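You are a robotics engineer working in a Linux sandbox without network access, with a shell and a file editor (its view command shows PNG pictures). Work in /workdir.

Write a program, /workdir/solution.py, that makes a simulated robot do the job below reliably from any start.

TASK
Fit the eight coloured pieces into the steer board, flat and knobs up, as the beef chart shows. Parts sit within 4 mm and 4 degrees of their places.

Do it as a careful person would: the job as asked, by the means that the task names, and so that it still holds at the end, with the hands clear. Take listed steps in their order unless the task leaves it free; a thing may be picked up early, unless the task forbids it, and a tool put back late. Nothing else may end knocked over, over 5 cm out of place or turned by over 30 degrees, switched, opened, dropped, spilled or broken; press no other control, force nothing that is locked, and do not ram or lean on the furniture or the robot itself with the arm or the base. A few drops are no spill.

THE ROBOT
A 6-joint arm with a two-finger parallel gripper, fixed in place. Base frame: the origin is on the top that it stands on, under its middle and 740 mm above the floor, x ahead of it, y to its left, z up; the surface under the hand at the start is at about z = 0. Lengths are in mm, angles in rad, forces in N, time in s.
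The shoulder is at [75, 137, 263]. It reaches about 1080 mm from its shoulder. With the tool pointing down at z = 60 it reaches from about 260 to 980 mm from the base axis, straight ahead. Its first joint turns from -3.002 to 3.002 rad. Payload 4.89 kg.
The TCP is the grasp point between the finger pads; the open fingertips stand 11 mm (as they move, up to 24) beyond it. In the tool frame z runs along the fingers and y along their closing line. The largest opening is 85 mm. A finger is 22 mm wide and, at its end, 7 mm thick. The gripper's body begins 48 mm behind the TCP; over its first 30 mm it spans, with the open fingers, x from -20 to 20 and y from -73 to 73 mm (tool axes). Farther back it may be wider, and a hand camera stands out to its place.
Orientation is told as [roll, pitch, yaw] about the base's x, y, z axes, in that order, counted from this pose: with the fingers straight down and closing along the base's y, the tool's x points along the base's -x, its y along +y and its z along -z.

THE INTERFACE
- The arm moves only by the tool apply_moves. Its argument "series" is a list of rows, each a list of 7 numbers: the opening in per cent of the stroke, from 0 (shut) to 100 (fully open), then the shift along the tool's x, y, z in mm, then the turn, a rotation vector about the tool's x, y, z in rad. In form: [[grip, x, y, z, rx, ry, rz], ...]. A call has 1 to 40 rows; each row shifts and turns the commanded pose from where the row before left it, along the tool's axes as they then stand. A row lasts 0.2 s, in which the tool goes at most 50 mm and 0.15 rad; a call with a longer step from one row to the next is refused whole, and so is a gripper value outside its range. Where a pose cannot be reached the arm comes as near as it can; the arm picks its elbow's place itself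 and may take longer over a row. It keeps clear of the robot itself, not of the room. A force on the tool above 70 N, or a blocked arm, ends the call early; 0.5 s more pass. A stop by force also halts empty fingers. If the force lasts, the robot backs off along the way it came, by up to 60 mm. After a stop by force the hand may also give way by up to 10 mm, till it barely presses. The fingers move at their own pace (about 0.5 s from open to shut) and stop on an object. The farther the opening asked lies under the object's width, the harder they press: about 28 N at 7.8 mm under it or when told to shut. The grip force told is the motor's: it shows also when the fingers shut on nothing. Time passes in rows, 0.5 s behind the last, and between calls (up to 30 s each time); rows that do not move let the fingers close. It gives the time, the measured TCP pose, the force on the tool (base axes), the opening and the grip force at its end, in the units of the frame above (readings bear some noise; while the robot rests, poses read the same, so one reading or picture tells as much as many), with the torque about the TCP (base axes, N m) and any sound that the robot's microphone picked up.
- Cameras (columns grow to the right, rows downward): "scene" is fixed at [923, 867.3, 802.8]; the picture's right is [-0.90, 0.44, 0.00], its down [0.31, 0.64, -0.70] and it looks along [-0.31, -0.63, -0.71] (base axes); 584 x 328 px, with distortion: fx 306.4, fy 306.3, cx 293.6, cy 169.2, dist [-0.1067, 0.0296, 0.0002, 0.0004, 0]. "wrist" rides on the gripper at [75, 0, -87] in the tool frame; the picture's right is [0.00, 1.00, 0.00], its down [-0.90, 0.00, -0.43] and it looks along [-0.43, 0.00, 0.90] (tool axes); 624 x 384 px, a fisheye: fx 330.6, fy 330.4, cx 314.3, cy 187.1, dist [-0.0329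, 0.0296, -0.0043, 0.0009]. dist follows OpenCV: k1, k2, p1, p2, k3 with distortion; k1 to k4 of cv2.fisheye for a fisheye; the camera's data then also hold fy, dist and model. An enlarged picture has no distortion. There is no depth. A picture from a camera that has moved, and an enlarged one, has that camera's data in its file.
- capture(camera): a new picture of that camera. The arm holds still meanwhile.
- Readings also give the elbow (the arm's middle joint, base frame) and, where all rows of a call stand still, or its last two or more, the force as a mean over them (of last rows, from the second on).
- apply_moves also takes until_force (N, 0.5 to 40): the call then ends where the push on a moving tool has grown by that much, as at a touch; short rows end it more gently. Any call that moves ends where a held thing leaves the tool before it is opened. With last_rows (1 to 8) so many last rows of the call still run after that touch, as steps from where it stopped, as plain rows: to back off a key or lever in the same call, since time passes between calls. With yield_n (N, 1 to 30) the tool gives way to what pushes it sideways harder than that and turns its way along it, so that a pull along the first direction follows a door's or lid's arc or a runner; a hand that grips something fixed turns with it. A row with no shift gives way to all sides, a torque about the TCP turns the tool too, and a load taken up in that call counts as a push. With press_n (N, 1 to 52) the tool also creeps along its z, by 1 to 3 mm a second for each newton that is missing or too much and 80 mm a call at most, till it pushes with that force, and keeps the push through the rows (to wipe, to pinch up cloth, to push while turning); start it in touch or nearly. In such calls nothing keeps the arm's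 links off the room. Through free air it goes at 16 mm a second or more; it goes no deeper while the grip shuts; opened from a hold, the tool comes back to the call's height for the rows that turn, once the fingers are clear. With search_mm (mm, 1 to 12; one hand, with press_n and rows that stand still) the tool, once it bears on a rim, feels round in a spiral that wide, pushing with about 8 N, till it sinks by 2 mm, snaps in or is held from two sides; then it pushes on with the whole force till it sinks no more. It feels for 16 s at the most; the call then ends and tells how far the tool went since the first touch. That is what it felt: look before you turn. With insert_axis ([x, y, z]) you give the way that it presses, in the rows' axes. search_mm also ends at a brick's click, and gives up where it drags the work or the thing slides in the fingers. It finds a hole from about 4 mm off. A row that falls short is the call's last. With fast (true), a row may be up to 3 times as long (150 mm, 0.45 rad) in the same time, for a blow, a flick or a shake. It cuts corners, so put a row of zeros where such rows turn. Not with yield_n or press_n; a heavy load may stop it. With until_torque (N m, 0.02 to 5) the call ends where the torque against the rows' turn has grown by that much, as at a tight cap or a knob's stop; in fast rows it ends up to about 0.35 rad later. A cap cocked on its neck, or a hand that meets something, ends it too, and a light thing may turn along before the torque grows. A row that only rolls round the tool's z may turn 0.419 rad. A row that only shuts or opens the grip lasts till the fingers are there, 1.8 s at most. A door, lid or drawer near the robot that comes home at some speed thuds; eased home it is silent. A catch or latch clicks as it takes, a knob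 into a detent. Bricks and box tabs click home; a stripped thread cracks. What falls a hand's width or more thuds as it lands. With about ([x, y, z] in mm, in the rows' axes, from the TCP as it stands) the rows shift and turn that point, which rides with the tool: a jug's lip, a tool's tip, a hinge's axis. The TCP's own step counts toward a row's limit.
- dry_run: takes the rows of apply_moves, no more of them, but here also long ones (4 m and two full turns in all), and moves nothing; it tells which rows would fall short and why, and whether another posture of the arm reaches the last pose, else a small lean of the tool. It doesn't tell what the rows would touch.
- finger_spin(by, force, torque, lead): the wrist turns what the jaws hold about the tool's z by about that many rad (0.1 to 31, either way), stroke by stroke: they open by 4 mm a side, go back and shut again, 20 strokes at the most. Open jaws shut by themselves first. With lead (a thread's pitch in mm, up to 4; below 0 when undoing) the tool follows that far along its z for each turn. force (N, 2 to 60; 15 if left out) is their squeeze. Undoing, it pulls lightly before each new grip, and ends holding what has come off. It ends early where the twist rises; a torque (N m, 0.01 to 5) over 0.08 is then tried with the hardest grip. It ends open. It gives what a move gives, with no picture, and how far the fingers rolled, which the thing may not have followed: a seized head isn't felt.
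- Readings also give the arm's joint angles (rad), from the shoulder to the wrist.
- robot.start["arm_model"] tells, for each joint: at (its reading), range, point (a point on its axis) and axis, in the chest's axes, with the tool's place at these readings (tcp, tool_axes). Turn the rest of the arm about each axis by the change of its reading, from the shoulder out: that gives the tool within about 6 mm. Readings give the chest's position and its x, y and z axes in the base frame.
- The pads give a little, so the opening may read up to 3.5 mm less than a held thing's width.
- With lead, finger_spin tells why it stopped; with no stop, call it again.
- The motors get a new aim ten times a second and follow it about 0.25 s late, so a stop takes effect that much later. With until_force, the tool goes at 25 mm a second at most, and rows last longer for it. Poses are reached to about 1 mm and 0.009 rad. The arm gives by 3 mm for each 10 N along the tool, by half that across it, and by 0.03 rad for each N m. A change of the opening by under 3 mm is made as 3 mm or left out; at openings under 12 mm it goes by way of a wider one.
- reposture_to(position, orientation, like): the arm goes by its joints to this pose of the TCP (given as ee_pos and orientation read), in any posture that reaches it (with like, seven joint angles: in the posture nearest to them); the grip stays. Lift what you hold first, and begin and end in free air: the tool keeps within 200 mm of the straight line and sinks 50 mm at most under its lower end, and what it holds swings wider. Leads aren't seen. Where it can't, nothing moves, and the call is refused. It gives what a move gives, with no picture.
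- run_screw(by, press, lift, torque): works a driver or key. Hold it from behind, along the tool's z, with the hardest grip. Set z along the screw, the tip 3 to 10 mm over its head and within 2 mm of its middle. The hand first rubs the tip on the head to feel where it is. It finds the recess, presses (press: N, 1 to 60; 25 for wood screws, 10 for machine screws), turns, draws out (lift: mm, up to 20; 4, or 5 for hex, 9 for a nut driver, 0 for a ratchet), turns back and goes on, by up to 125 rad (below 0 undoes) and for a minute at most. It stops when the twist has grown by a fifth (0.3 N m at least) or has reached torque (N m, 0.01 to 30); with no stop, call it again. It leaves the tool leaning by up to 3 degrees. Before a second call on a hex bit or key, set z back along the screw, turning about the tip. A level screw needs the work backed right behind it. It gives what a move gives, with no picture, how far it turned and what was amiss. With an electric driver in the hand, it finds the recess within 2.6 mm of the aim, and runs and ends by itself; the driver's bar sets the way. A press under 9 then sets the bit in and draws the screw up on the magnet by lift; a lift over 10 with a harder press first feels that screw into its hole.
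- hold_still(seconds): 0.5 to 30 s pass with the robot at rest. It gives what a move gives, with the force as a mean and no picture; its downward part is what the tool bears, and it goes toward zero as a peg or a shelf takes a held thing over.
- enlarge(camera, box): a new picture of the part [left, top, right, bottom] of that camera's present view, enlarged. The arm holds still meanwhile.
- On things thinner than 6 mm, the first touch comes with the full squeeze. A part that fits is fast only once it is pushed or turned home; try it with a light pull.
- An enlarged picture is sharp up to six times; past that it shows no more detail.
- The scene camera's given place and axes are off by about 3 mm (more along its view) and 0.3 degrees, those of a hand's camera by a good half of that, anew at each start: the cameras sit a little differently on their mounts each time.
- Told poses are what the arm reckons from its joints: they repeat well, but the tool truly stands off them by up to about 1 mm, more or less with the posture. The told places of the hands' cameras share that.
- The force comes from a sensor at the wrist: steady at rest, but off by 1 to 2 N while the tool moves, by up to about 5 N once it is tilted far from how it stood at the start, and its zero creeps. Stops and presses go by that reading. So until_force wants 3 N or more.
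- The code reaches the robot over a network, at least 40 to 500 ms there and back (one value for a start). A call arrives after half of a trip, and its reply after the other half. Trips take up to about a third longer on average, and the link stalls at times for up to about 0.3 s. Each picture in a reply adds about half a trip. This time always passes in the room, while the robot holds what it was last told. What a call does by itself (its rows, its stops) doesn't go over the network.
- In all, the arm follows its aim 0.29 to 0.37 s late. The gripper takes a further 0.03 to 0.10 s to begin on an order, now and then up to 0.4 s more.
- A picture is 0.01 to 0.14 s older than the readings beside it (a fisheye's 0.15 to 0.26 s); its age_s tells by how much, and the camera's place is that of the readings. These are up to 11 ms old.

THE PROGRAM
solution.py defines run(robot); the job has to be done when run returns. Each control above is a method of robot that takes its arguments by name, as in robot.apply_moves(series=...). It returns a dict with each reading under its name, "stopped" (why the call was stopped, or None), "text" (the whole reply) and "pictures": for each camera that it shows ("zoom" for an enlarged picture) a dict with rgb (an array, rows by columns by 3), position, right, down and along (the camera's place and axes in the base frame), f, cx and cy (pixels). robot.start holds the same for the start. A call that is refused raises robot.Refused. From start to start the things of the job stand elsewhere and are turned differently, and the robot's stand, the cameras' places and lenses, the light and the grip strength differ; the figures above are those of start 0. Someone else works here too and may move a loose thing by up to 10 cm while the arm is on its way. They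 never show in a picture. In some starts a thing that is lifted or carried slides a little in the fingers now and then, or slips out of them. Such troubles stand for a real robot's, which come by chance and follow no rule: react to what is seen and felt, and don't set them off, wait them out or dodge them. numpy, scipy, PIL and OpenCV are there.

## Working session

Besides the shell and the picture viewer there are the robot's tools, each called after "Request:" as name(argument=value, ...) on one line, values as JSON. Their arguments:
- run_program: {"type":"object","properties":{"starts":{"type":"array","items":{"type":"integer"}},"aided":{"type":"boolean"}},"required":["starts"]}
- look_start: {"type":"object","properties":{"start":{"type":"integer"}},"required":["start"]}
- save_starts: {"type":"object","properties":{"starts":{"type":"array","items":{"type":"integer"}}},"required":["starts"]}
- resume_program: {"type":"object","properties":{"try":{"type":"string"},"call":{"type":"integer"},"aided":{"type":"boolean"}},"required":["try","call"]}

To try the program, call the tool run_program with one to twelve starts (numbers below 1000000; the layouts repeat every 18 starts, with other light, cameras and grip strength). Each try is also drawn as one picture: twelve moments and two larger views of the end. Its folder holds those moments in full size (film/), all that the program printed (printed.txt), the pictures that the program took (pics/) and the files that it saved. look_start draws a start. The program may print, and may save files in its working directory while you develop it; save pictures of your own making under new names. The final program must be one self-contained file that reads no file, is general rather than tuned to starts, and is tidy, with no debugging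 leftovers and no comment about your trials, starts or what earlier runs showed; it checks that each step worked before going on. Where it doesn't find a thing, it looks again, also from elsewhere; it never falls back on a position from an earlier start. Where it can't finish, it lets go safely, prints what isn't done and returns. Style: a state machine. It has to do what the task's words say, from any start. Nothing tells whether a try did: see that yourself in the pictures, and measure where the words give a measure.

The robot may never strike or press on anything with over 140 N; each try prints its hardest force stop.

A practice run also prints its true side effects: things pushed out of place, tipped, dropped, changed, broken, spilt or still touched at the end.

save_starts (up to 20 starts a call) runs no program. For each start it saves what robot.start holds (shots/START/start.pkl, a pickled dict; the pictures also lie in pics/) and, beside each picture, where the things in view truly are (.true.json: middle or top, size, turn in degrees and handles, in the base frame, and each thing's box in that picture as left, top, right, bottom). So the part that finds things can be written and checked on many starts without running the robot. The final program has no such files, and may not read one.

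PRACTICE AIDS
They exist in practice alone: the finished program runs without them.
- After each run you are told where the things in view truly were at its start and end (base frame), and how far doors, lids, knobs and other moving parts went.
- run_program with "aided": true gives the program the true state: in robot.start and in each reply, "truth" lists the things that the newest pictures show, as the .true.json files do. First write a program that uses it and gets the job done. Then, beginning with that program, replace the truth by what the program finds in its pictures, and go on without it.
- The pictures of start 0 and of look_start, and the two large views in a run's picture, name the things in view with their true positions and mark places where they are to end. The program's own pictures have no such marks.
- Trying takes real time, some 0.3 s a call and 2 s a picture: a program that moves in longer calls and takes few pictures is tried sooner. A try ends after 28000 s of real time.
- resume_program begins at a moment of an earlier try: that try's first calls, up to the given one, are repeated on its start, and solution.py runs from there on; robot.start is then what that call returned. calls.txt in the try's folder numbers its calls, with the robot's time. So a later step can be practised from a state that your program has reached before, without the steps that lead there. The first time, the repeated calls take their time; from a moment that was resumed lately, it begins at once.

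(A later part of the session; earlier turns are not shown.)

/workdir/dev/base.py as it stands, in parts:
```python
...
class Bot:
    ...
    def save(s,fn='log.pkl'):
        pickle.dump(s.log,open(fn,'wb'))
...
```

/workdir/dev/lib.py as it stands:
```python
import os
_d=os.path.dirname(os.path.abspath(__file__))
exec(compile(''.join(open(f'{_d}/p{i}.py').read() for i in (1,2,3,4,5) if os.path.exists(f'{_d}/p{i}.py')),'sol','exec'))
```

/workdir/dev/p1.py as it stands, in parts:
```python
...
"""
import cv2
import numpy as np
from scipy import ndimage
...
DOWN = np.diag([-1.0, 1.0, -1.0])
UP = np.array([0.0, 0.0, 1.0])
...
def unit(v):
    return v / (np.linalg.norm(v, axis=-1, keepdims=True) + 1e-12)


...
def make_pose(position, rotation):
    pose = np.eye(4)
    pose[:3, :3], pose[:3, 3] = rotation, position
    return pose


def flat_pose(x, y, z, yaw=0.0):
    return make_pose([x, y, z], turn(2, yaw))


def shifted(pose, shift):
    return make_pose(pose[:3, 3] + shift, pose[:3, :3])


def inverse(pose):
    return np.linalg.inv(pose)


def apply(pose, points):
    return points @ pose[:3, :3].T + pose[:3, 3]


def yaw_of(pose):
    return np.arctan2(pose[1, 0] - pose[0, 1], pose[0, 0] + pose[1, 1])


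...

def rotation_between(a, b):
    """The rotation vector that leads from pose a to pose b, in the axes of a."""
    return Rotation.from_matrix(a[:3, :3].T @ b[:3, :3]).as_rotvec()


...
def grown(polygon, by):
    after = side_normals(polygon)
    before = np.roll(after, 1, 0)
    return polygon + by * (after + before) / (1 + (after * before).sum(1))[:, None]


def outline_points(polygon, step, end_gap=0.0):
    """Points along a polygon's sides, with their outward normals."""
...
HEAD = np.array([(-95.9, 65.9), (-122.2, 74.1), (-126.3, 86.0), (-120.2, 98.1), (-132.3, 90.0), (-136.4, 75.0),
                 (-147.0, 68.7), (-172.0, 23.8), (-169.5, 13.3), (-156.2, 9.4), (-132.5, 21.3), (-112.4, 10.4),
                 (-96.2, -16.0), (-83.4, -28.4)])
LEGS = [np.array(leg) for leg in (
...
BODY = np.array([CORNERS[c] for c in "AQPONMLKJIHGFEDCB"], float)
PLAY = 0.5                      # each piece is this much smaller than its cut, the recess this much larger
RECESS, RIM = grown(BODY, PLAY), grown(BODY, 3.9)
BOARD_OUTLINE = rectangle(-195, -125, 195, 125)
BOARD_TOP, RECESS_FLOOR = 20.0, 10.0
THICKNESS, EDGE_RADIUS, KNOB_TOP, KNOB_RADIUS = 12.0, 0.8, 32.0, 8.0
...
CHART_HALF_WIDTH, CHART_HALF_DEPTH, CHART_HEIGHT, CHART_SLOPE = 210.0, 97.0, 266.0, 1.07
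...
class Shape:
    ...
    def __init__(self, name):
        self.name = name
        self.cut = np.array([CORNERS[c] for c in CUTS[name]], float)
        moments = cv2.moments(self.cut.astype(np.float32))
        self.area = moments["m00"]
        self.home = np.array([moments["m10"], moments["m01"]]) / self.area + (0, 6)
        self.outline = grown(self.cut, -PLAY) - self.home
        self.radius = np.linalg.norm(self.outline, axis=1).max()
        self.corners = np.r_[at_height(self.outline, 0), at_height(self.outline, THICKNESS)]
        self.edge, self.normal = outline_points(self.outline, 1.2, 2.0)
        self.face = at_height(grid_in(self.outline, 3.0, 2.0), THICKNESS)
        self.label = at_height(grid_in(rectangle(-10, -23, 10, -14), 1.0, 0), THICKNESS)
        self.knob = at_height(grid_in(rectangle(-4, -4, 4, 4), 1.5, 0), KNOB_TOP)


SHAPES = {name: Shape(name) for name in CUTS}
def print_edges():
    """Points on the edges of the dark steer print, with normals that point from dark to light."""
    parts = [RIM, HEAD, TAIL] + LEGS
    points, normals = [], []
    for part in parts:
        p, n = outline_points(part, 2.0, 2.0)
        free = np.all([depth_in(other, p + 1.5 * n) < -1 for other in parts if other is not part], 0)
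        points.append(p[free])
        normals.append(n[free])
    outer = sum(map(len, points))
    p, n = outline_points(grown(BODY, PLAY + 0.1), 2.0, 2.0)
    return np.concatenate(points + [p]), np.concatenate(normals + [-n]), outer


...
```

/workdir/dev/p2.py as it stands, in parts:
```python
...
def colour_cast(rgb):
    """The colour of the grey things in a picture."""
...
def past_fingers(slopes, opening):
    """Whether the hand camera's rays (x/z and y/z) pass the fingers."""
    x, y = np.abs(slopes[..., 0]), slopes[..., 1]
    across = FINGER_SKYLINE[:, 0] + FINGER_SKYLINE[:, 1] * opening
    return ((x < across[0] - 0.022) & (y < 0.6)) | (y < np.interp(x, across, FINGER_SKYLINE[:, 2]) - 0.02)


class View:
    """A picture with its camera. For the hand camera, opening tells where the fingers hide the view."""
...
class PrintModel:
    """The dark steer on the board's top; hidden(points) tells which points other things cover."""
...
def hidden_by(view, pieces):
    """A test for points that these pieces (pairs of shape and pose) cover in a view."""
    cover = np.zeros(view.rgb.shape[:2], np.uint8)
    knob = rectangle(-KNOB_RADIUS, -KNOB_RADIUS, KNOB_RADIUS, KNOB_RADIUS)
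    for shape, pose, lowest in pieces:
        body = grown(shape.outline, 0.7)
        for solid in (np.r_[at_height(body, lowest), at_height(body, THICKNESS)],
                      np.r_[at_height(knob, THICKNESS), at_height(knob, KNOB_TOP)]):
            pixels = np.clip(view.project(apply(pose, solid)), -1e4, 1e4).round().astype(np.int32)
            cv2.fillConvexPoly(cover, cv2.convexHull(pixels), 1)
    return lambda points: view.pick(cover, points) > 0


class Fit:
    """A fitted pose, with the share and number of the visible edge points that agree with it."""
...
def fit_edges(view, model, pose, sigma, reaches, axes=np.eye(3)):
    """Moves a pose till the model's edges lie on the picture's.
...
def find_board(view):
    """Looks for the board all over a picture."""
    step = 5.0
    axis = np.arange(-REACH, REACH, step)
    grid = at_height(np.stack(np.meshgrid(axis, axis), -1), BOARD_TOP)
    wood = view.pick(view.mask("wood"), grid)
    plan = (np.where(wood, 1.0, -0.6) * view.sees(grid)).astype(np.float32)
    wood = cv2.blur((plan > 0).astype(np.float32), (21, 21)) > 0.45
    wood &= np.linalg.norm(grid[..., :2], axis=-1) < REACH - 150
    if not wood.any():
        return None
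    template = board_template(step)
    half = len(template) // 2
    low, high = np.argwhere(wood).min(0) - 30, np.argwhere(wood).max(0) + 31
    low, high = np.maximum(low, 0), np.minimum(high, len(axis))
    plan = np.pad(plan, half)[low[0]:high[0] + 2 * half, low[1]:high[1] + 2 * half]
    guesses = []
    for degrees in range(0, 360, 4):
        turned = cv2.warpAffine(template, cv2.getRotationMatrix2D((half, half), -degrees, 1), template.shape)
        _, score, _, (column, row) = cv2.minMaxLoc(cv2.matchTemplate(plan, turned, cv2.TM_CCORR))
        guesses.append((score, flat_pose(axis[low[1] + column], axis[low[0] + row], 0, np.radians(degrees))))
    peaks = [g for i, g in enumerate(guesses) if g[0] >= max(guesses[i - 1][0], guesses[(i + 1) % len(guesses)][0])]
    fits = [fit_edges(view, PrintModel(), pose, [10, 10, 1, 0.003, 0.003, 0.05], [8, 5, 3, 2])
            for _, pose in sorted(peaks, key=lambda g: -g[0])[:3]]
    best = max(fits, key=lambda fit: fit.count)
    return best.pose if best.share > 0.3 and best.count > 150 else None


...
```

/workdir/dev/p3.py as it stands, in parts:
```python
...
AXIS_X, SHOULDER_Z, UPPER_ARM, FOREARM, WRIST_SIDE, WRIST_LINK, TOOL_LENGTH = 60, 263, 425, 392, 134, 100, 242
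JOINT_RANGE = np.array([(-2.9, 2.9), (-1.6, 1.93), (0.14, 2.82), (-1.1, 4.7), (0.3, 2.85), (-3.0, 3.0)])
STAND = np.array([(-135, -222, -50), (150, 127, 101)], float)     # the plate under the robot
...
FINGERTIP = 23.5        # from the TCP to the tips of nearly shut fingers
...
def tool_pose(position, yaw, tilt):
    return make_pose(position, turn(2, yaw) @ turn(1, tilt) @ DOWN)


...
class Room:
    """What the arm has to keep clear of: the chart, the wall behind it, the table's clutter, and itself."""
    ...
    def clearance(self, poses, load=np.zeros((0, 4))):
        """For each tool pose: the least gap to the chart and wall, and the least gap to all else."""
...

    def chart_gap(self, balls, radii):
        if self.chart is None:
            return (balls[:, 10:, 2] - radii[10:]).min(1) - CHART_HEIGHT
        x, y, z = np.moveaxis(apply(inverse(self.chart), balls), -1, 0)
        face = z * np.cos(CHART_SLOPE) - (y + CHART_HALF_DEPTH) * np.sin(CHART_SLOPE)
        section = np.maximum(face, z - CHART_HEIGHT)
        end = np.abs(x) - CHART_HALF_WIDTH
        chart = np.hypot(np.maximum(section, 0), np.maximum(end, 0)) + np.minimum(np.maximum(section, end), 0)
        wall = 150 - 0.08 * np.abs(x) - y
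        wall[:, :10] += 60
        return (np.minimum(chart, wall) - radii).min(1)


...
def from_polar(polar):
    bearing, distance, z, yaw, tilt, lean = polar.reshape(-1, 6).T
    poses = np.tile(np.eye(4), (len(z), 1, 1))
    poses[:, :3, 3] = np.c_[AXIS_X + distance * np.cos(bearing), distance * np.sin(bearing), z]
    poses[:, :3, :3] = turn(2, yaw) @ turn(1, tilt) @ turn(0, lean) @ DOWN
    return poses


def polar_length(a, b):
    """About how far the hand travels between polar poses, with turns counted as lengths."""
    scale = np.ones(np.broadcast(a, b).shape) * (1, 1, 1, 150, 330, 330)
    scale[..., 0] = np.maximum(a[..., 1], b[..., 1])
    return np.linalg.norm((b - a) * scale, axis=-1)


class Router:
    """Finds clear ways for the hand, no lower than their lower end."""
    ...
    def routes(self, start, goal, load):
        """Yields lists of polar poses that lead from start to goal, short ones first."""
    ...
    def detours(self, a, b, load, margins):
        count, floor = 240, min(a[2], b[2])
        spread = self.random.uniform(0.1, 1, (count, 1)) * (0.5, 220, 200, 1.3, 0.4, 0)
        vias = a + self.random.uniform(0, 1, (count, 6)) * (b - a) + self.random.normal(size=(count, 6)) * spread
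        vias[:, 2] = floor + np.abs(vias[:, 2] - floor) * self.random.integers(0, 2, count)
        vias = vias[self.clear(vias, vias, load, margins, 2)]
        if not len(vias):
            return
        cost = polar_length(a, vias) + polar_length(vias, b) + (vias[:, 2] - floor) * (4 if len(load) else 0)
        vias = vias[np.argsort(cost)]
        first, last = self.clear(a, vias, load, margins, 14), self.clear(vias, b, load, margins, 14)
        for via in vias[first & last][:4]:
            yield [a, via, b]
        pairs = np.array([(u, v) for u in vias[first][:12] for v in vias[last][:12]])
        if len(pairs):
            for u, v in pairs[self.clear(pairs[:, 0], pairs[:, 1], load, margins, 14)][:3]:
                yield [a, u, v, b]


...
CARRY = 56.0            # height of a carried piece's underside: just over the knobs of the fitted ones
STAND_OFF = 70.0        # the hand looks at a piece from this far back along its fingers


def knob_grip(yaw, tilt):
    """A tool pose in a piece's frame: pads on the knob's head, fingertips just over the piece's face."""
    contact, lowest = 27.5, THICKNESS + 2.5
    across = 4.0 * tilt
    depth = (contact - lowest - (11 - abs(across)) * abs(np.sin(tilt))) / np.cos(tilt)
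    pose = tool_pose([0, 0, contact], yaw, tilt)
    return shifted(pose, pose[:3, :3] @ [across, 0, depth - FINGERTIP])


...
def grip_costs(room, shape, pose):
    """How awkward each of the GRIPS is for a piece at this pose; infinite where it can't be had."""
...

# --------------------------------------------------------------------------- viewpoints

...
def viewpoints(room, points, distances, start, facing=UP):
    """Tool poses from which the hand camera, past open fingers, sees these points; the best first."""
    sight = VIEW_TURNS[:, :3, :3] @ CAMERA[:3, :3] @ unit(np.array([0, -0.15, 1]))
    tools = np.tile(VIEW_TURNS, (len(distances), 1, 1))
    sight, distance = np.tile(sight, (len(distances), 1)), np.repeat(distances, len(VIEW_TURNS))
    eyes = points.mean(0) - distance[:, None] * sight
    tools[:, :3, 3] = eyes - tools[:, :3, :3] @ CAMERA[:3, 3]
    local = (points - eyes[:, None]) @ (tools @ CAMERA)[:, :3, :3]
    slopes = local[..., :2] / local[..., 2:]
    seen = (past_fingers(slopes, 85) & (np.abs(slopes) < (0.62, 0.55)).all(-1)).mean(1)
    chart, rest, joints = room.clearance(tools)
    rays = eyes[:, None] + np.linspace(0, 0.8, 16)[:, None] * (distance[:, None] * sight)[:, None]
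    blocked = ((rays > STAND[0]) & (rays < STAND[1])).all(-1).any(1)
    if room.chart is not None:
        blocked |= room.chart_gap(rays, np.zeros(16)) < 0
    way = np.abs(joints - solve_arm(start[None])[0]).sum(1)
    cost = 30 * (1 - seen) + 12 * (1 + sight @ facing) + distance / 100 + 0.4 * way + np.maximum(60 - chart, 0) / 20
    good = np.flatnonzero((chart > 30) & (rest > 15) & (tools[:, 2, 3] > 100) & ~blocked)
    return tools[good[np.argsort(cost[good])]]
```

View /tmp/a.png

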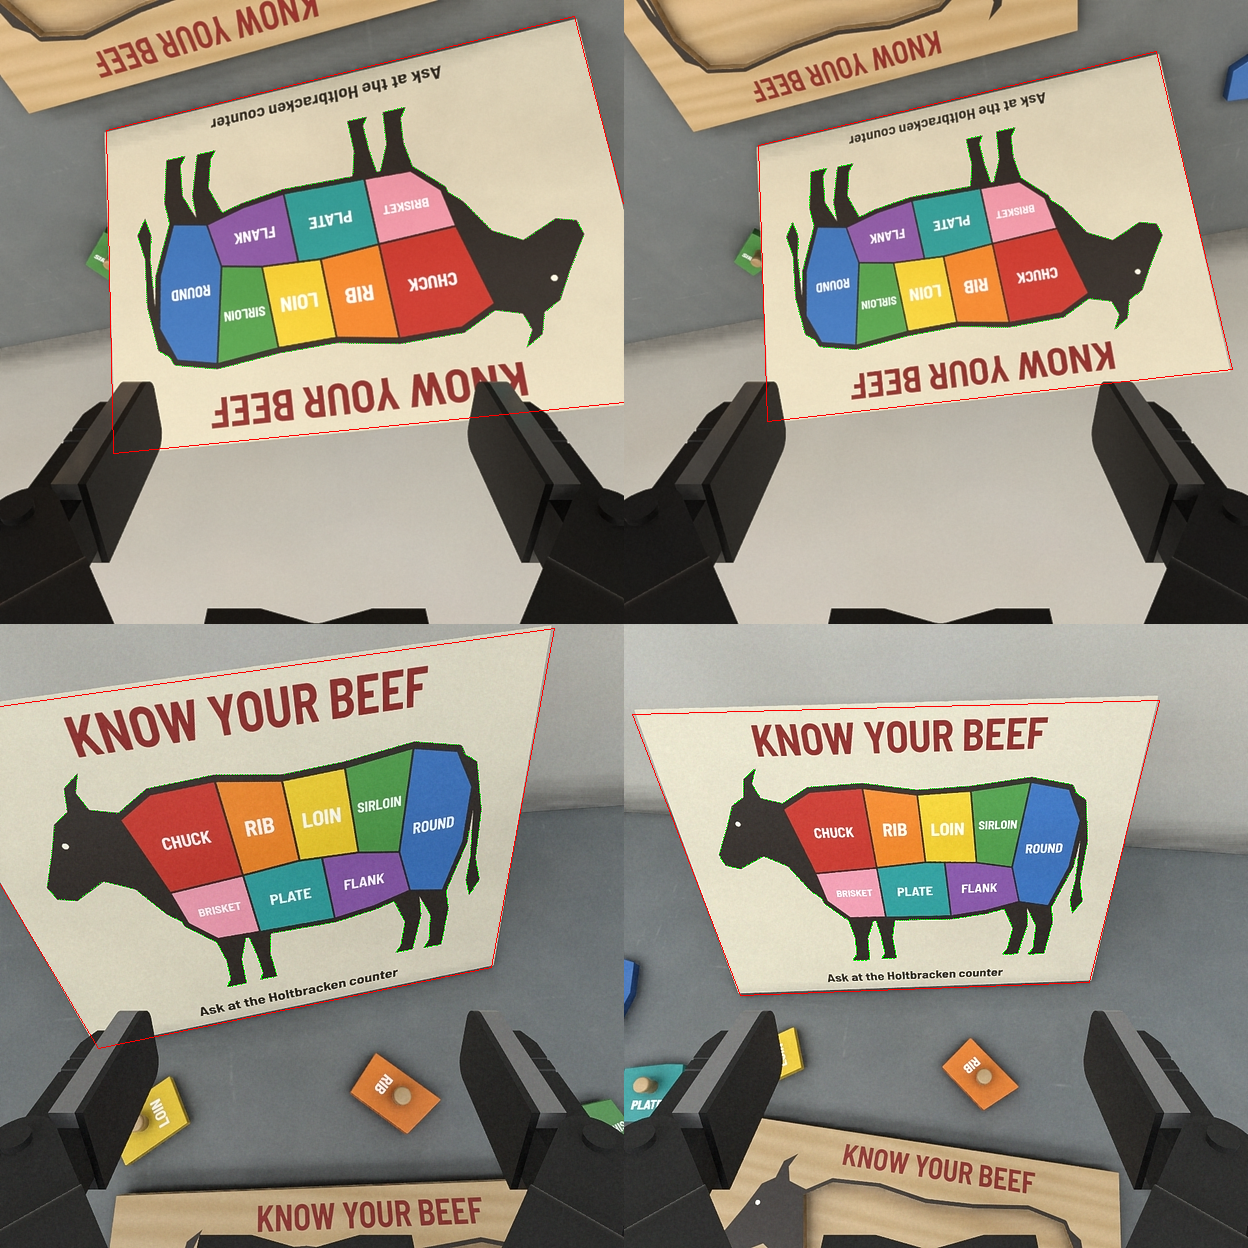

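```bash
cd /workdir && sed -i 's/^CHART_HALF_WIDTH, CHART_HALF_DEPTH, CHART_HEIGHT, CHART_SLOPE = .*/CHART_HALF_WIDTH, CHART_HALF_DEPTH, CHART_HEIGHT, CHART_SLOPE = 210.0, 100.0, 266.0, np.pi \/ 3/; s/^CHART_SCALE, CHART_PRINT_HEIGHT = .*/CHART_SCALE, CHART_PRINT_HEIGHT = 1.05, 136.0/' dev/p1.py && cd dev && python c6.py && cat t_scene.py t_plan.py
```

```text
17 [ 0.3  -0.94 -0.53] [-0.17 -0.01 -0.13] 1.0 778 scene [-4.92 11.62  0.  ] centre [[  0.23 -22.03 135.53]]
17 [ 0.01 -0.88 -0.8 ] [-0.19  0.01 -0.08] 0.9987373737373737 791 scene [-4.92 11.62  0.  ] centre [[ -0.   -21.92 135.27]]
16 [-0.09 -0.61 -0.6 ] [-0.14  0.02  0.08] 0.9987373737373737 791 scene [-1.17 -0.13  0.  ] centre [[ -0.01 -21.75 135.45]]
16 [ 0.09 -0.19 -0.33] [-0.17  0.04  0.07] 0.9974747474747475 790 scene [-1.17 -0.13  0.  ] centre [[  0.2  -21.26 135.74]]
exec(open('dev/p1.py').read()+open('dev/p2.py').read())
import pickle,json,time,sys
out={}
for s in (map(int,sys.argv[1:]) if sys.argv[1:] else range(18)):
    d=pickle.load(open(f'shots/{s}/start.pkl','rb')); p=d['pictures']['scene']
    T={t['name'].split()[0]:t for t in json.load(open(f'shots/{s}/pics/000_scene.true.json'))['things']}
    v=View(p,colour_cast(p['rgb'])); t0=time.time()
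    b=find_board(v); t1=time.time(); c=find_chart(v); t2=time.time()
    def e(P,n):
        if P is None: return 'NONE'
        if n not in T: return f'at {P[:2,3].round()} {np.degrees(yaw_of(P)):.0f}'
        return f"{np.round(P[:2,3]-T[n]['centre'][:2])} {np.degrees(wrap(yaw_of(P)-np.radians(T[n]['yaw']))):.1f}"
    sp={n:spot_piece(v,sh,c) for n,sh in SHAPES.items()}
    print(s,'board',e(b,'steer'),'chart',e(c,'beef'),f'{t1-t0:.1f} {t2-t1:.1f}',{n[:3]:[int(np.linalg.norm(x[:2]-T[n]['centre'][:2])) for x in sp[n]] for n in sp})
    out[s]=(T,b,c)
if not sys.argv[1:]: pickle.dump(out,open('dev/layouts.pkl','wb'))
exec(open('dev/p1.py').read()+open('dev/p2.py').read()+open('dev/p3.py').read())
import pickle,time
LY=pickle.load(open('dev/layouts.pkl','rb'))
for s,uv in [(15,(122,141)),(17,(97,175)),(2,(103,312)),(12,(126,81))]:
    p=pickle.load(open(f'shots/{s}/start.pkl','rb'))['pictures']['scene']; print('mast',View(p,np.ones(3)).ground(uv,105).round(),end='')
print()
for s in range(18):
    T,b,c=LY[s]
    P=lambda n: flat_pose(*T[n]['centre'][:2],0,np.radians(T[n]['yaw']))
    room=Room(); room.chart=P('beef') if 'beef' in T else c
    line=[]
    for n,sh in SHAPES.items():
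        bb=(sh.outline.min(0)+sh.outline.max(0))/2
        pp=P(n)@flat_pose(*-bb,0); tg=P('steer')@flat_pose(*sh.home,10)
        a=grip_costs(room,sh,pp); bcost=grip_costs(room,sh,tg)
        tl=GRIP_ANGLES[:,1]; tot=a+bcost+(tl/.5)**2; tot[(tl>.5)|(tl<-.2)]=np.inf
        if tot.min()>2.5:
            i=(a+(tl/.5)**2).argmin(); ch,rs,j=room.clearance((pp@GRIPS[i])[None])
            line.append(f"{n}: both {tot.min():.1f} pick {a[i]:.1f} n{np.isfinite(a).sum()} t{np.degrees(tl[i]):.0f} ch{ch[0]:.0f} rs{rs[0]:.0f} el{j[0,2]:.2f} place {bcost.min():.1f}")
    print(s,' | '.join(line))
```

```bash
cd /workdir && cat > dev/t_far.py <<'E'
from lib import *
import pickle
LY=pickle.load(open('layouts.pkl','rb'))
JOINT_RANGE[2,0]=0.08
def grip(yaw,tilt,across,depth):
    pose=tool_pose([0,0,27.5],yaw,tilt); return shifted(pose,pose[:3,:3]@[across,0,depth-FINGERTIP])
for s,n in[(7,'plate'),(8,'round'),(5,'round'),(6,'round')]:
    T,b,c=LY[s]
    P=lambda n: flat_pose(*T[n]['centre'][:2],0,np.radians(T[n]['yaw']))
    room=Room(); room.chart=P('beef') if 'beef' in T else c
    sh=SHAPES[n];bb=(sh.outline.min(0)+sh.outline.max(0))/2; pp=P(n)@flat_pose(*-bb,0)
    print(s,n,pp[:2,3].round(),'chart',room.chart[:2,3].round(),np.degrees(yaw_of(room.chart)).round(),'beef' in T,'in chart frame',(inverse(room.chart)@pp)[:2,3].round(),'base in chart frame',inverse(room.chart)[:2,3].round())
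    for across,depth in[(3,10),(0,6),(-4,6),(-7,5)]:
        A=np.array([(y,t) for t in np.radians(np.arange(-40,75,2)) for y in np.radians(np.arange(0,360,2))])
        G=np.array([shifted(grip(*a,across,depth),[*pp[:2,3],0]) for a in A])
        ch,rs,j=room.clearance(G)
        ok=rs>0
        i=np.argmax(np.where(ok,ch,-1e3)); print('  ',across,depth,np.degrees(A[i]),ch[i].round(),rs[i].round(),j[i].round(2), 'n>8',(ok&(ch>8)).sum(),'n>15',(ok&(ch>15)).sum())
E
cd dev && python t_far.py; python - <<'E'
from PIL import Image
a=[Image.open(f'/workdir/shots/{s}/pics/000_scene.png').resize((1168,656),Image.LANCZOS) for s in (7,8)]
im=Image.new('RGB',(1168,1312));im.paste(a[0],(0,0));im.paste(a[1],(0,656));im.save('/tmp/a.png')
E
```

```text
7 plate [ 924. -603.] chart [ 606. -602.] 180.0 False in chart frame [-318.   -1.] base in chart frame [ 610. -598.]
   3 10 [122.  48.] 11.0 17.0 [-0.68  1.7   0.09  2.59  1.82 -2.91] n>8 6 n>15 0
   0 6 [120.  46.] 18.0 19.0 [-0.67  1.67  0.11  2.55  1.84 -2.87] n>8 29 n>15 8
   -4 6 [122.  42.] 18.0 19.0 [-0.68  1.65  0.12  2.48  1.79 -2.89] n>8 36 n>15 14
   -7 5 [118.  44.] 18.0 16.0 [-0.67  1.67  0.09  2.49  1.86 -2.83] n>8 45 n>15 17
8 round [1063.  279.] chart [796. -29.] -131.0 True in chart frame [-408.   -1.] base in chart frame [ 500. -620.]
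   3 10 [348. -40.] 18.0 9.0 [0.21 1.61 0.18 2.44 1.83 0.33] n>8 45 n>15 10
   0 6 [162.  46.] 25.0 19.0 [ 0.24  1.66  0.12  2.51  1.96 -2.74] n>8 86 n>15 43
   -4 6 [162.  44.] 27.0 17.0 [ 0.23  1.65  0.13  2.47  1.94 -2.73] n>8 90 n>15 50
   -7 5 [160.  46.] 29.0 15.0 [ 0.25  1.66  0.13  2.5   1.99 -2.7 ] n>8 102 n>15 61
5 round [950. 520.] chart [811.  44.] -131.0 True in chart frame [-450. -207.] base in chart frame [ 565. -583.]
   3 10 [354. -40.] 158.0 9.0 [0.49 1.63 0.12 2.36 1.94 0.48] n>8 590 n>15 575
   0 6 [170.  48.] 165.0 18.0 [ 0.52  1.68  0.1   2.49  2.07 -2.63] n>8 632 n>15 616
   -4 6 [170.  44.] 167.0 17.0 [ 0.51  1.66  0.09  2.4   2.03 -2.61] n>8 628 n>15 610
   -7 5 [170.  42.] 169.0 17.0 [ 0.51  1.64  0.11  2.37  2.01 -2.6 ] n>8 633 n>15 615
6 round [1029. -342.] chart [ 531. -558.] 175.0 True in chart frame [-477. -259.] base in chart frame [ 578. -510.]
   3 10 [302. -40.] 196.0 9.0 [-0.37  1.64  0.1   2.34  1.96  0.52] n>8 708 n>15 695
   0 6 [120.  44.] 201.0 20.0 [-0.36  1.64  0.14  2.42  2.03 -2.61] n>8 744 n>15 731
   -4 6 [118.  46.] 205.0 16.0 [-0.35  1.67  0.09  2.42  2.07 -2.58] n>8 733 n>15 721
   -7 5 [118.  44.] 206.0 16.0 [-0.35  1.65  0.13  2.4   2.05 -2.57] n>8 747 n>15 734
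```

View /tmp/a.png

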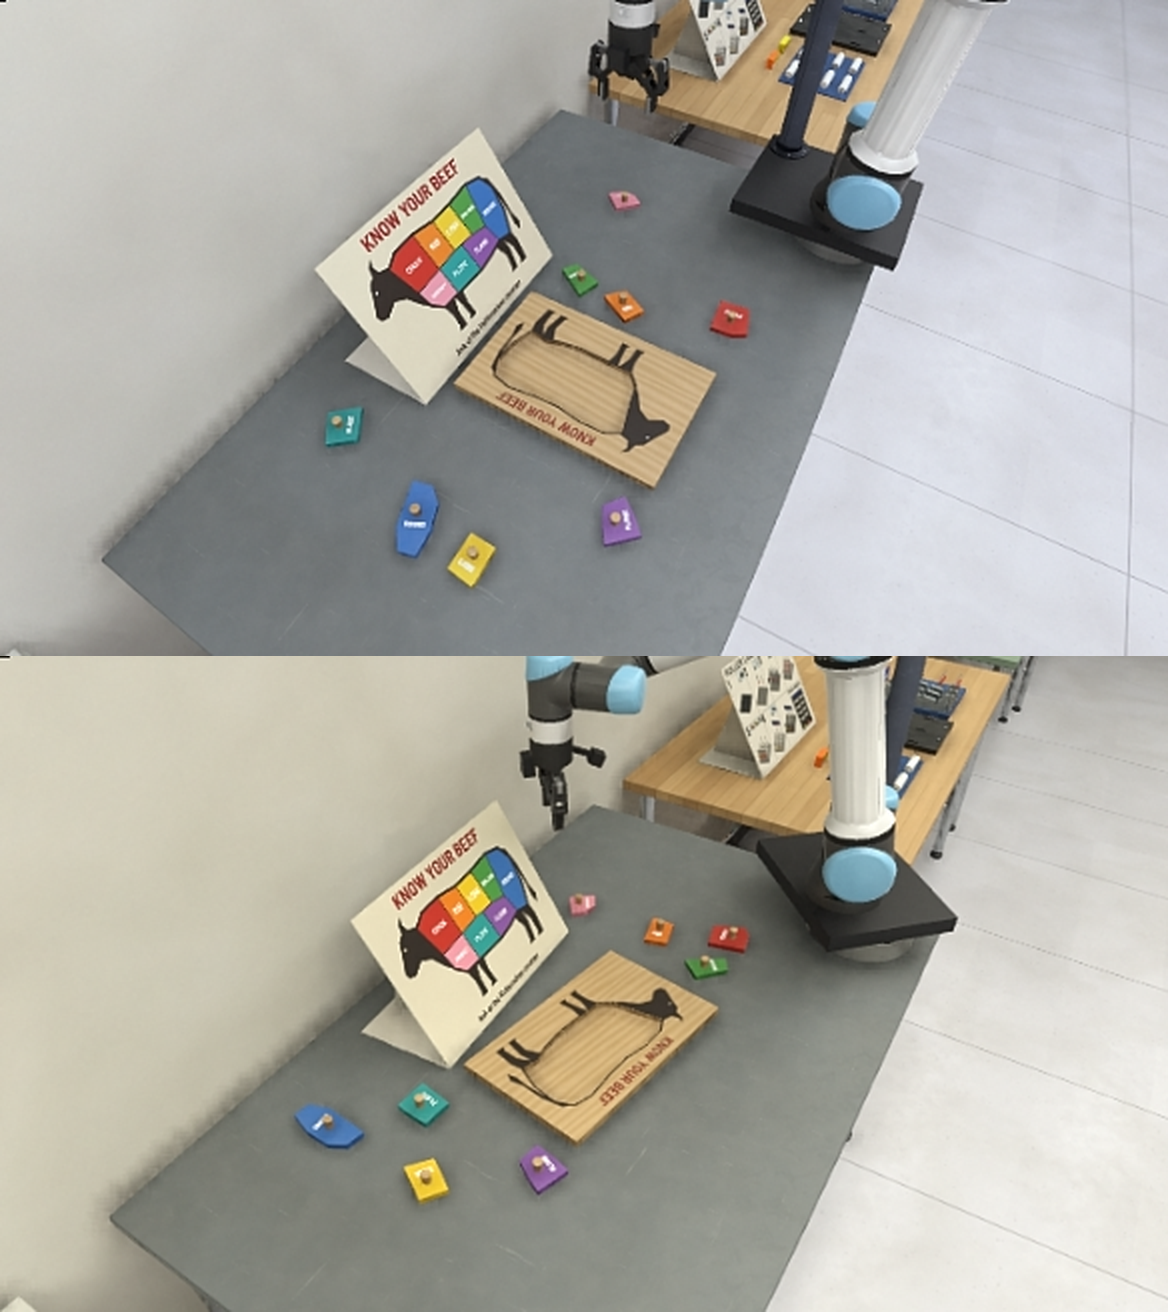

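```bash
cd /workdir && python - <<'E'
import re
# ---- p1
s=open('dev/p1.py').read()
s=s.replace('''import cv2
import numpy as np''','''from collections import Counter

import cv2
import numpy as np''')
s=s.replace('''def rotation_between(a, b):''','''def apart(a, b, radius):
    """How far a thing of this radius moves at most, from one pose to another."""
    return np.linalg.norm(b[:3, 3] - a[:3, 3]) + radius * np.linalg.norm(rotation_between(a, b))


def rotation_between(a, b):''')
s=s.replace("PLAY = 0.5      ","PLAY = 0.55     ")
s=s.replace("RECESS, RIM = grown(BODY, PLAY), grown(BODY, 3.9)","RECESS, RIM = grown(BODY, PLAY), grown(BODY, 4.0)")
s=s.replace("outline_points(grown(BODY, PLAY + 0.1), 2.0, 2.0)","outline_points(RECESS, 2.0, 2.0)")
s=s.replace('''        self.radius = ''','''        self.seat = flat_pose(*self.home, RECESS_FLOOR)
        self.radius = ''')
s=s.replace("(-147.0, 68.7), (-172.0, 23.8), (-169.5, 13.3), (-156.2, 9.4), (-132.5, 21.3)","(-147.0, 68.7), (-157.9, 48.2), (-172.0, 23.8), (-169.5, 13.1), (-156.1, 9.0),\n                 (-132.5, 20.9)")
s=s.replace(''' (-112.4, 10.4),
                 (-96.2''',''' (-112.4, 10.4), (-96.2''')
open('dev/p1.py','w').write(s)

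# ---- p2
s=open('dev/p2.py').read()
s=s.replace('''    """Looks for the board all over a picture."""''','''    """Looks for the board all over a picture; gives the best fit, or None."""''')
s=s.replace('''    best = max(fits, key=lambda fit: fit.count)
    return best.pose if best.share > 0.3 and best.count > 150 else None
''','''    return max(fits, key=lambda fit: fit.count)


def measure_board(view, guess, pieces):
    """The board's pose as this view has it, or None. The pieces that hide some of it are given in its frame."""
    fit = Fit(guess)
    for sigma, reaches in (([4, 4, 2, 0.004, 0.004, 0.02], [6, 3]), ([2, 2, 2, 0.004, 0.004, 0.01], [1.5, 1])):
        hidden = hidden_by(view, [(shape, fit.pose @ pose, lowest) for shape, pose, lowest in pieces])
        fit = fit_edges(view, PrintModel(hidden), fit.pose, sigma, reaches)
    return fit if fit.share > 0.6 and fit.count > 80 else None
''')
s=s.replace('''    """A test for points that these pieces (pairs of shape and pose) cover in a view."""''','''    """A test for points that these pieces (shape, pose, height of the lowest part that shows) cover in a view."""''')
open('dev/p2.py','w').write(s)

# ---- p3
s=open('dev/p3.py').read()
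s=s.replace("(0.14, 2.82)","(0.09, 2.82)")
s=s.replace('''            return (balls[:, 10:, 2] - radii[10:]).min(1) - CHART_HEIGHT''','''            above, within = balls[..., 2] - CHART_HEIGHT, 700 - np.linalg.norm(balls[..., :2], axis=-1)
            return (np.minimum(above, within) - radii)[:, 10:].min(1)''')
s=s.replace('''    def chart_gap(self''','''    def on_table(self, points):
        """Whether points lie in the part of the room where the job's things can be."""
        x, y, _ = np.moveaxis(apply(inverse(self.chart), points), -1, 0)
        return (np.abs(x) < 750) & (y > -800) & (y < 150)

    def chart_gap(self''')
s=s.replace("* (0.5, 220, 200, 1.3, 0.4, 0)","* (0.5, 220, 200, 1.3, 0 if len(load) else 0.4, 0)")
i=s.index('def knob_grip'); j=s.index('# --------------------------------------------------------------------------- viewpoints')
s=s[:i]+'''def knob_grip(yaw, tilt, shallow):
    """A tool pose in a piece's frame: pads on the knob's head, fingertips just over the piece's face.

    A shallow grip takes the knob with the very tips, which reaches a little farther.
    """
    contact, lowest = 27.5, THICKNESS + 2.5
    across = -2.0 if shallow else 4.0 * tilt
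    depth = 6.0 if shallow else (contact - lowest - (11 - abs(across)) * abs(np.sin(tilt))) / np.cos(tilt)
    pose = tool_pose([0, 0, contact], yaw, tilt)
    return shifted(pose, pose[:3, :3] @ [across, 0, depth - FINGERTIP])


GRIP_KINDS = np.array([(np.radians(yaw), np.radians(tilt), shallow)
                       for shallow, step, tilts in ((0, 5, (-30, -20, -10, 0, 10, 20, 28, 35, 42, 48, 54)),
                                                    (1, 3, (42, 45, 48)))
                       for tilt in tilts for yaw in range(0, 360, step)])
GRIPS = np.array([knob_grip(*kind) for kind in GRIP_KINDS])
GRIP_PENALTY = (GRIP_KINDS[:, 1] / 0.45)**2 + 2 * GRIP_KINDS[:, 2]
FITTING_GRIPS = (GRIP_KINDS[:, 1] > -0.2) & (GRIP_KINDS[:, 1] < 0.5)       # upright enough to fit a piece with


def moved_by(tools, up=0.0, back=0.0):
    """Tool poses, raised and drawn back along their fingers."""
    tools = np.array(tools)
    tools[..., :3, 3] += up * UP - np.asarray(back)[..., None] * tools[..., :3, 2]
    return tools


def pick_up_poses(tools, z):
    """The poses of taking a piece from height z: stand-off, grip, lifted clear, at carrying height."""
    back = max(CARRY - z - 16, 10) / np.maximum(-tools[..., 2, 2], 0.5)
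    return [moved_by(tools, back=STAND_OFF), tools, moved_by(tools, up=16), moved_by(tools, 16, back)]


def put_down_poses(tools, z):
    """The poses of setting a piece down at height z: at carrying height, down, stand-off."""
    return [moved_by(tools, up=CARRY - z), tools, moved_by(tools, back=STAND_OFF)]


def awkwardness(room, stages, load=np.zeros((0, 4))):
    """For many choices of a few tool poses each: how awkward they are; infinite where they can't be had."""
    chart, rest, joints = (np.array(r) for r in zip(*(room.clearance(tools, load) for tools in stages)))
    chart, rest = chart.min(0), rest.min(0)
    spin, elbow = np.abs(joints[..., 5]).max(0), joints[..., 2]
    cost = (np.maximum(45 - chart, 0) / 15)**2 + (np.maximum(35 - rest, 0) / 15)**2
    cost += (np.maximum(spin - 2.5, 0) / 0.4)**2 + (np.maximum(0.5 - elbow.min(0), 0) / 0.25)**2
    cost += (np.maximum(elbow.max(0) - 2.6, 0) / 0.15)**2 + 0.1 * spin
    wound = np.ptp(joints[..., 5], axis=0) > 2
    return np.where((chart > 8) & (rest > 3) & ~wound, cost, np.inf)


def rank_grips(room, pose, seat):
    """The GRIPS for a piece at this pose, best first. Those that also serve at its seat come before the rest."""
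    pick = awkwardness(room, pick_up_poses(pose @ GRIPS, pose[2, 3])) + GRIP_PENALTY
    place = np.where(FITTING_GRIPS, awkwardness(room, put_down_poses(seat @ GRIPS, RECESS_FLOOR)), np.inf)
    return pick + np.minimum(place, REGRIP_COST)


'''+s[j:]
s=s.replace('''STAND_OFF = 70.0        # the hand looks at a piece from this far back along its fingers
''','''STAND_OFF = 70.0        # the hand looks at a piece from this far back along its fingers
REGRIP_COST = 6.0       # how awkward it is to set a piece down on the way and take it anew
''')
s=s.replace('''def rank_grips(room, pose, seat):
    """The GRIPS for a piece at this pose, best first. Those that also serve at its seat come before the rest."""''','''def grip_costs(room, pose, seat):
    """How awkward it is to get a piece from this pose to its seat, with each of the GRIPS."""''')
s=s.replace("unit(np.array([0, -0.15, 1]))","unit(np.array([0, -0.2, 1]))").replace("past_fingers(slopes, 85)","past_fingers(slopes, 36)")
s=s.replace('"""Tool poses from which the hand camera, past open fingers, sees these points; the best first."""','"""Tool poses from which the hand camera sees these points past the fingers; the best first."""')
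open('dev/p3.py','w').write(s)
E
cat > dev/p4.py <<'E'


# --------------------------------------------------------------------------- driving the robot

AJAR, RELEASE, SHUT = 42, 32, 0     # openings, in per cent
NO_LOAD = np.zeros((0, 4))
CLOSE_UP = (122, 0, 506, 384)       # the middle of the hand camera's picture


class Setback(Exception):
    """A step didn't work; the job takes stock and goes on."""


def rows_along(start, poses, grip):
    rows = []
    for pose in poses:
        shift = start[:3, :3].T @ (pose[:3, 3] - start[:3, 3])
        rows.append([float(v) for v in (grip, *shift, *rotation_between(start, pose))])
        start = pose
    return rows


def straight(start, goal, step):
    """Poses on the straight way to a goal, at most step apart."""
    spin = rotation_between(start, goal)
    shift = goal[:3, 3] - start[:3, 3]
    count = int(max(np.linalg.norm(shift) / step, np.linalg.norm(spin) / (0.003 * step))) + 1
    return [make_pose(start[:3, 3] + t * shift, start[:3, :3] @ Rotation.from_rotvec(t * spin).as_matrix())
            for t in np.arange(1, count + 1) / count]


def sampled(way, step):
    """Poses along a route, about step apart, slower at both ends."""
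    way = np.array(way)
    marks = np.r_[0, np.cumsum(polar_length(way[:-1], way[1:]) + 1e-6)]
    count = int(marks[-1] / step) + 3
    strides = np.minimum(np.minimum(np.arange(count) + 1, count - np.arange(count)), 3)
    at = np.cumsum(strides) / strides.sum() * marks[-1]
    return list(from_polar(np.stack([np.interp(at, marks, column) for column in way.T], 1)))


class Arm:
    """The robot's controls, in poses."""

    def __init__(self, robot, room):
        self.robot, self.room, self.router = robot, room, Router(room)
        self.reading = robot.start
        self.grip = AJAR
        self.load = NO_LOAD
        self.casts = {name: colour_cast(picture["rgb"]) for name, picture in robot.start["pictures"].items()}

    @property
    def pose(self):
        rotation = Rotation.from_euler("xyz", self.reading["orientation"]).as_matrix() @ DOWN
        return make_pose(self.reading["ee_pos"], rotation)

    @property
    def holds_knob(self):
        return self.grip == SHUT and 11 < self.reading["width"] < 19

    def send(self, poses, **options):
        """Moves through poses; tells why the move was stopped, if it was."""
        legs = zip([self.pose] + poses[:-1], poses)
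        rows = rows_along(self.pose, [pose for a, b in legs for pose in straight(a, b, 47)], self.grip)
        for first in range(0, len(rows), 40):
            self.reading = self.robot.apply_moves(series=rows[first:first + 40], **options)
            if self.reading["stopped"]:
                return self.reading["stopped"]
        return None

    def follow(self, poses):
        """Moves through poses in free air and comes to rest at the last."""
        stopped = self.send(poses + poses[-1:] * 2)
        if stopped or np.linalg.norm(self.pose[:3, 3] - poses[-1][:3, 3]) > 6:
            raise Setback(f"a move ended early ({stopped or 'out of reach'})")

    def move(self, *goals):
        legs = zip((self.pose,) + goals[:-1], goals)
        self.follow([pose for a, b in legs for pose in straight(a, b, 20)])

    def feel(self, goal, force, step):
        """Moves gently toward a goal; tells whether the move was stopped on the way."""
        return self.send(straight(self.pose, goal, step), until_force=force) is not None

    def adjust(self, goal):
        """A small, exact move. The arm leaves out tiny steps, so it goes by way of a larger one."""
        detour = shifted(goal, 4 * UP) @ flat_pose(0, 0, 0, 0.035)
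        self.follow(straight(self.pose, detour, 20) + [goal] * 2)

    def set_grip(self, grip):
        self.grip = grip
        self.send([self.pose])
        self.send([self.pose])

    def accepts(self, poses):
        """Whether the robot itself finds a list of poses in reach."""
        kept = poses[::-1][::len(poses) // 40 + 1][::-1]
        try:
            return "fall short" not in self.robot.dry_run(series=rows_along(self.pose, kept, self.grip))["text"]
        except self.robot.Refused:
            return False

    def travel(self, goal, then=()):
        """Goes to a goal by a clear way, if there is one and the poses that follow are in reach too."""
        for _, way in zip(range(3), self.router.routes(self.pose, goal, self.load)):
            poses = sampled(way, 30 if len(self.load) else 42)
            if self.accepts(poses[::2] + [goal] + list(then)):
                self.follow(poses)
                return True
        return False

    def face(self, points, distances, facing=UP):
        """Takes the hand to where its camera sees these points; tells whether it could."""
        return any(self.travel(goal) for goal in viewpoints(self.room, points, distances, self.pose, facing)[:24:4])

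    def view(self, camera, picture):
        return View(picture, self.casts[camera], self.reading["width"] if camera == "wrist" else None)

    def capture(self, camera):
        return self.view(camera, self.robot.capture(camera=camera)["pictures"][camera])

    def enlarge(self, camera, box):
        reply = self.robot.enlarge(camera=camera, box=[int(round(v)) for v in box])
        return self.view(camera, reply["pictures"]["zoom"])

    def close_up(self):
        return self.enlarge("wrist", CLOSE_UP)
E
grep -n "HEAD = " -A3 dev/p1.py; cat runs/008_start17/calls.txt | head -30 | cut -c1-260; ls runs/008_start17/pics | head -30
```

```text
140:HEAD = np.array([(-95.9, 65.9), (-122.2, 74.1), (-126.3, 86.0), (-120.2, 98.1), (-132.3, 90.0), (-136.4, 75.0),
141-                 (-147.0, 68.7), (-157.9, 48.2), (-172.0, 23.8), (-169.5, 13.1), (-156.1, 9.0),
142-                 (-132.5, 20.9), (-112.4, 10.4), (-96.2, -16.0), (-83.4, -28.4)])
143-LEGS = [np.array(leg) for leg in (
1 1.9 s apply_moves
2 3.6 s apply_moves
3 3.7 s enlarge
4 4.9 s apply_moves
5 6.0 s apply_moves
6 6.2 s enlarge
7 7.3 s apply_moves
8 9.7 s apply_moves
9 10.6 s apply_moves
10 10.7 s enlarge
11 13.4 s hold_still
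12 13.5 s enlarge
13 14.5 s apply_moves
14 14.7 s enlarge
15 15.6 s apply_moves
16 15.8 s enlarge
17 16.8 s apply_moves
18 16.9 s enlarge
19 17.9 s apply_moves
20 18.0 s enlarge
21 19.0 s apply_moves
22 19.1 s enlarge
23 20.1 s apply_moves
24 20.2 s enlarge
25 21.2 s apply_moves
26 21.4 s enlarge
27 22.4 s apply_moves
28 22.5 s enlarge
29 23.5 s apply_moves
30 23.6 s enlarge
000_scene.json
000_scene.png
000_wrist.json
000_wrist.png
003_zoom.json
003_zoom.png
007_zoom.json
007_zoom.png
011_zoom.json
011_zoom.png
014_zoom.json
014_zoom.png
016_zoom.json
016_zoom.png
018_zoom.json
018_zoom.png
020_zoom.json
020_zoom.png
022_zoom.json
022_zoom.png
025_zoom.json
025_zoom.png
027_zoom.json
027_zoom.png
029_zoom.json
029_zoom.png
031_zoom.json
031_zoom.png
033_zoom.json
033_zoom.png
```

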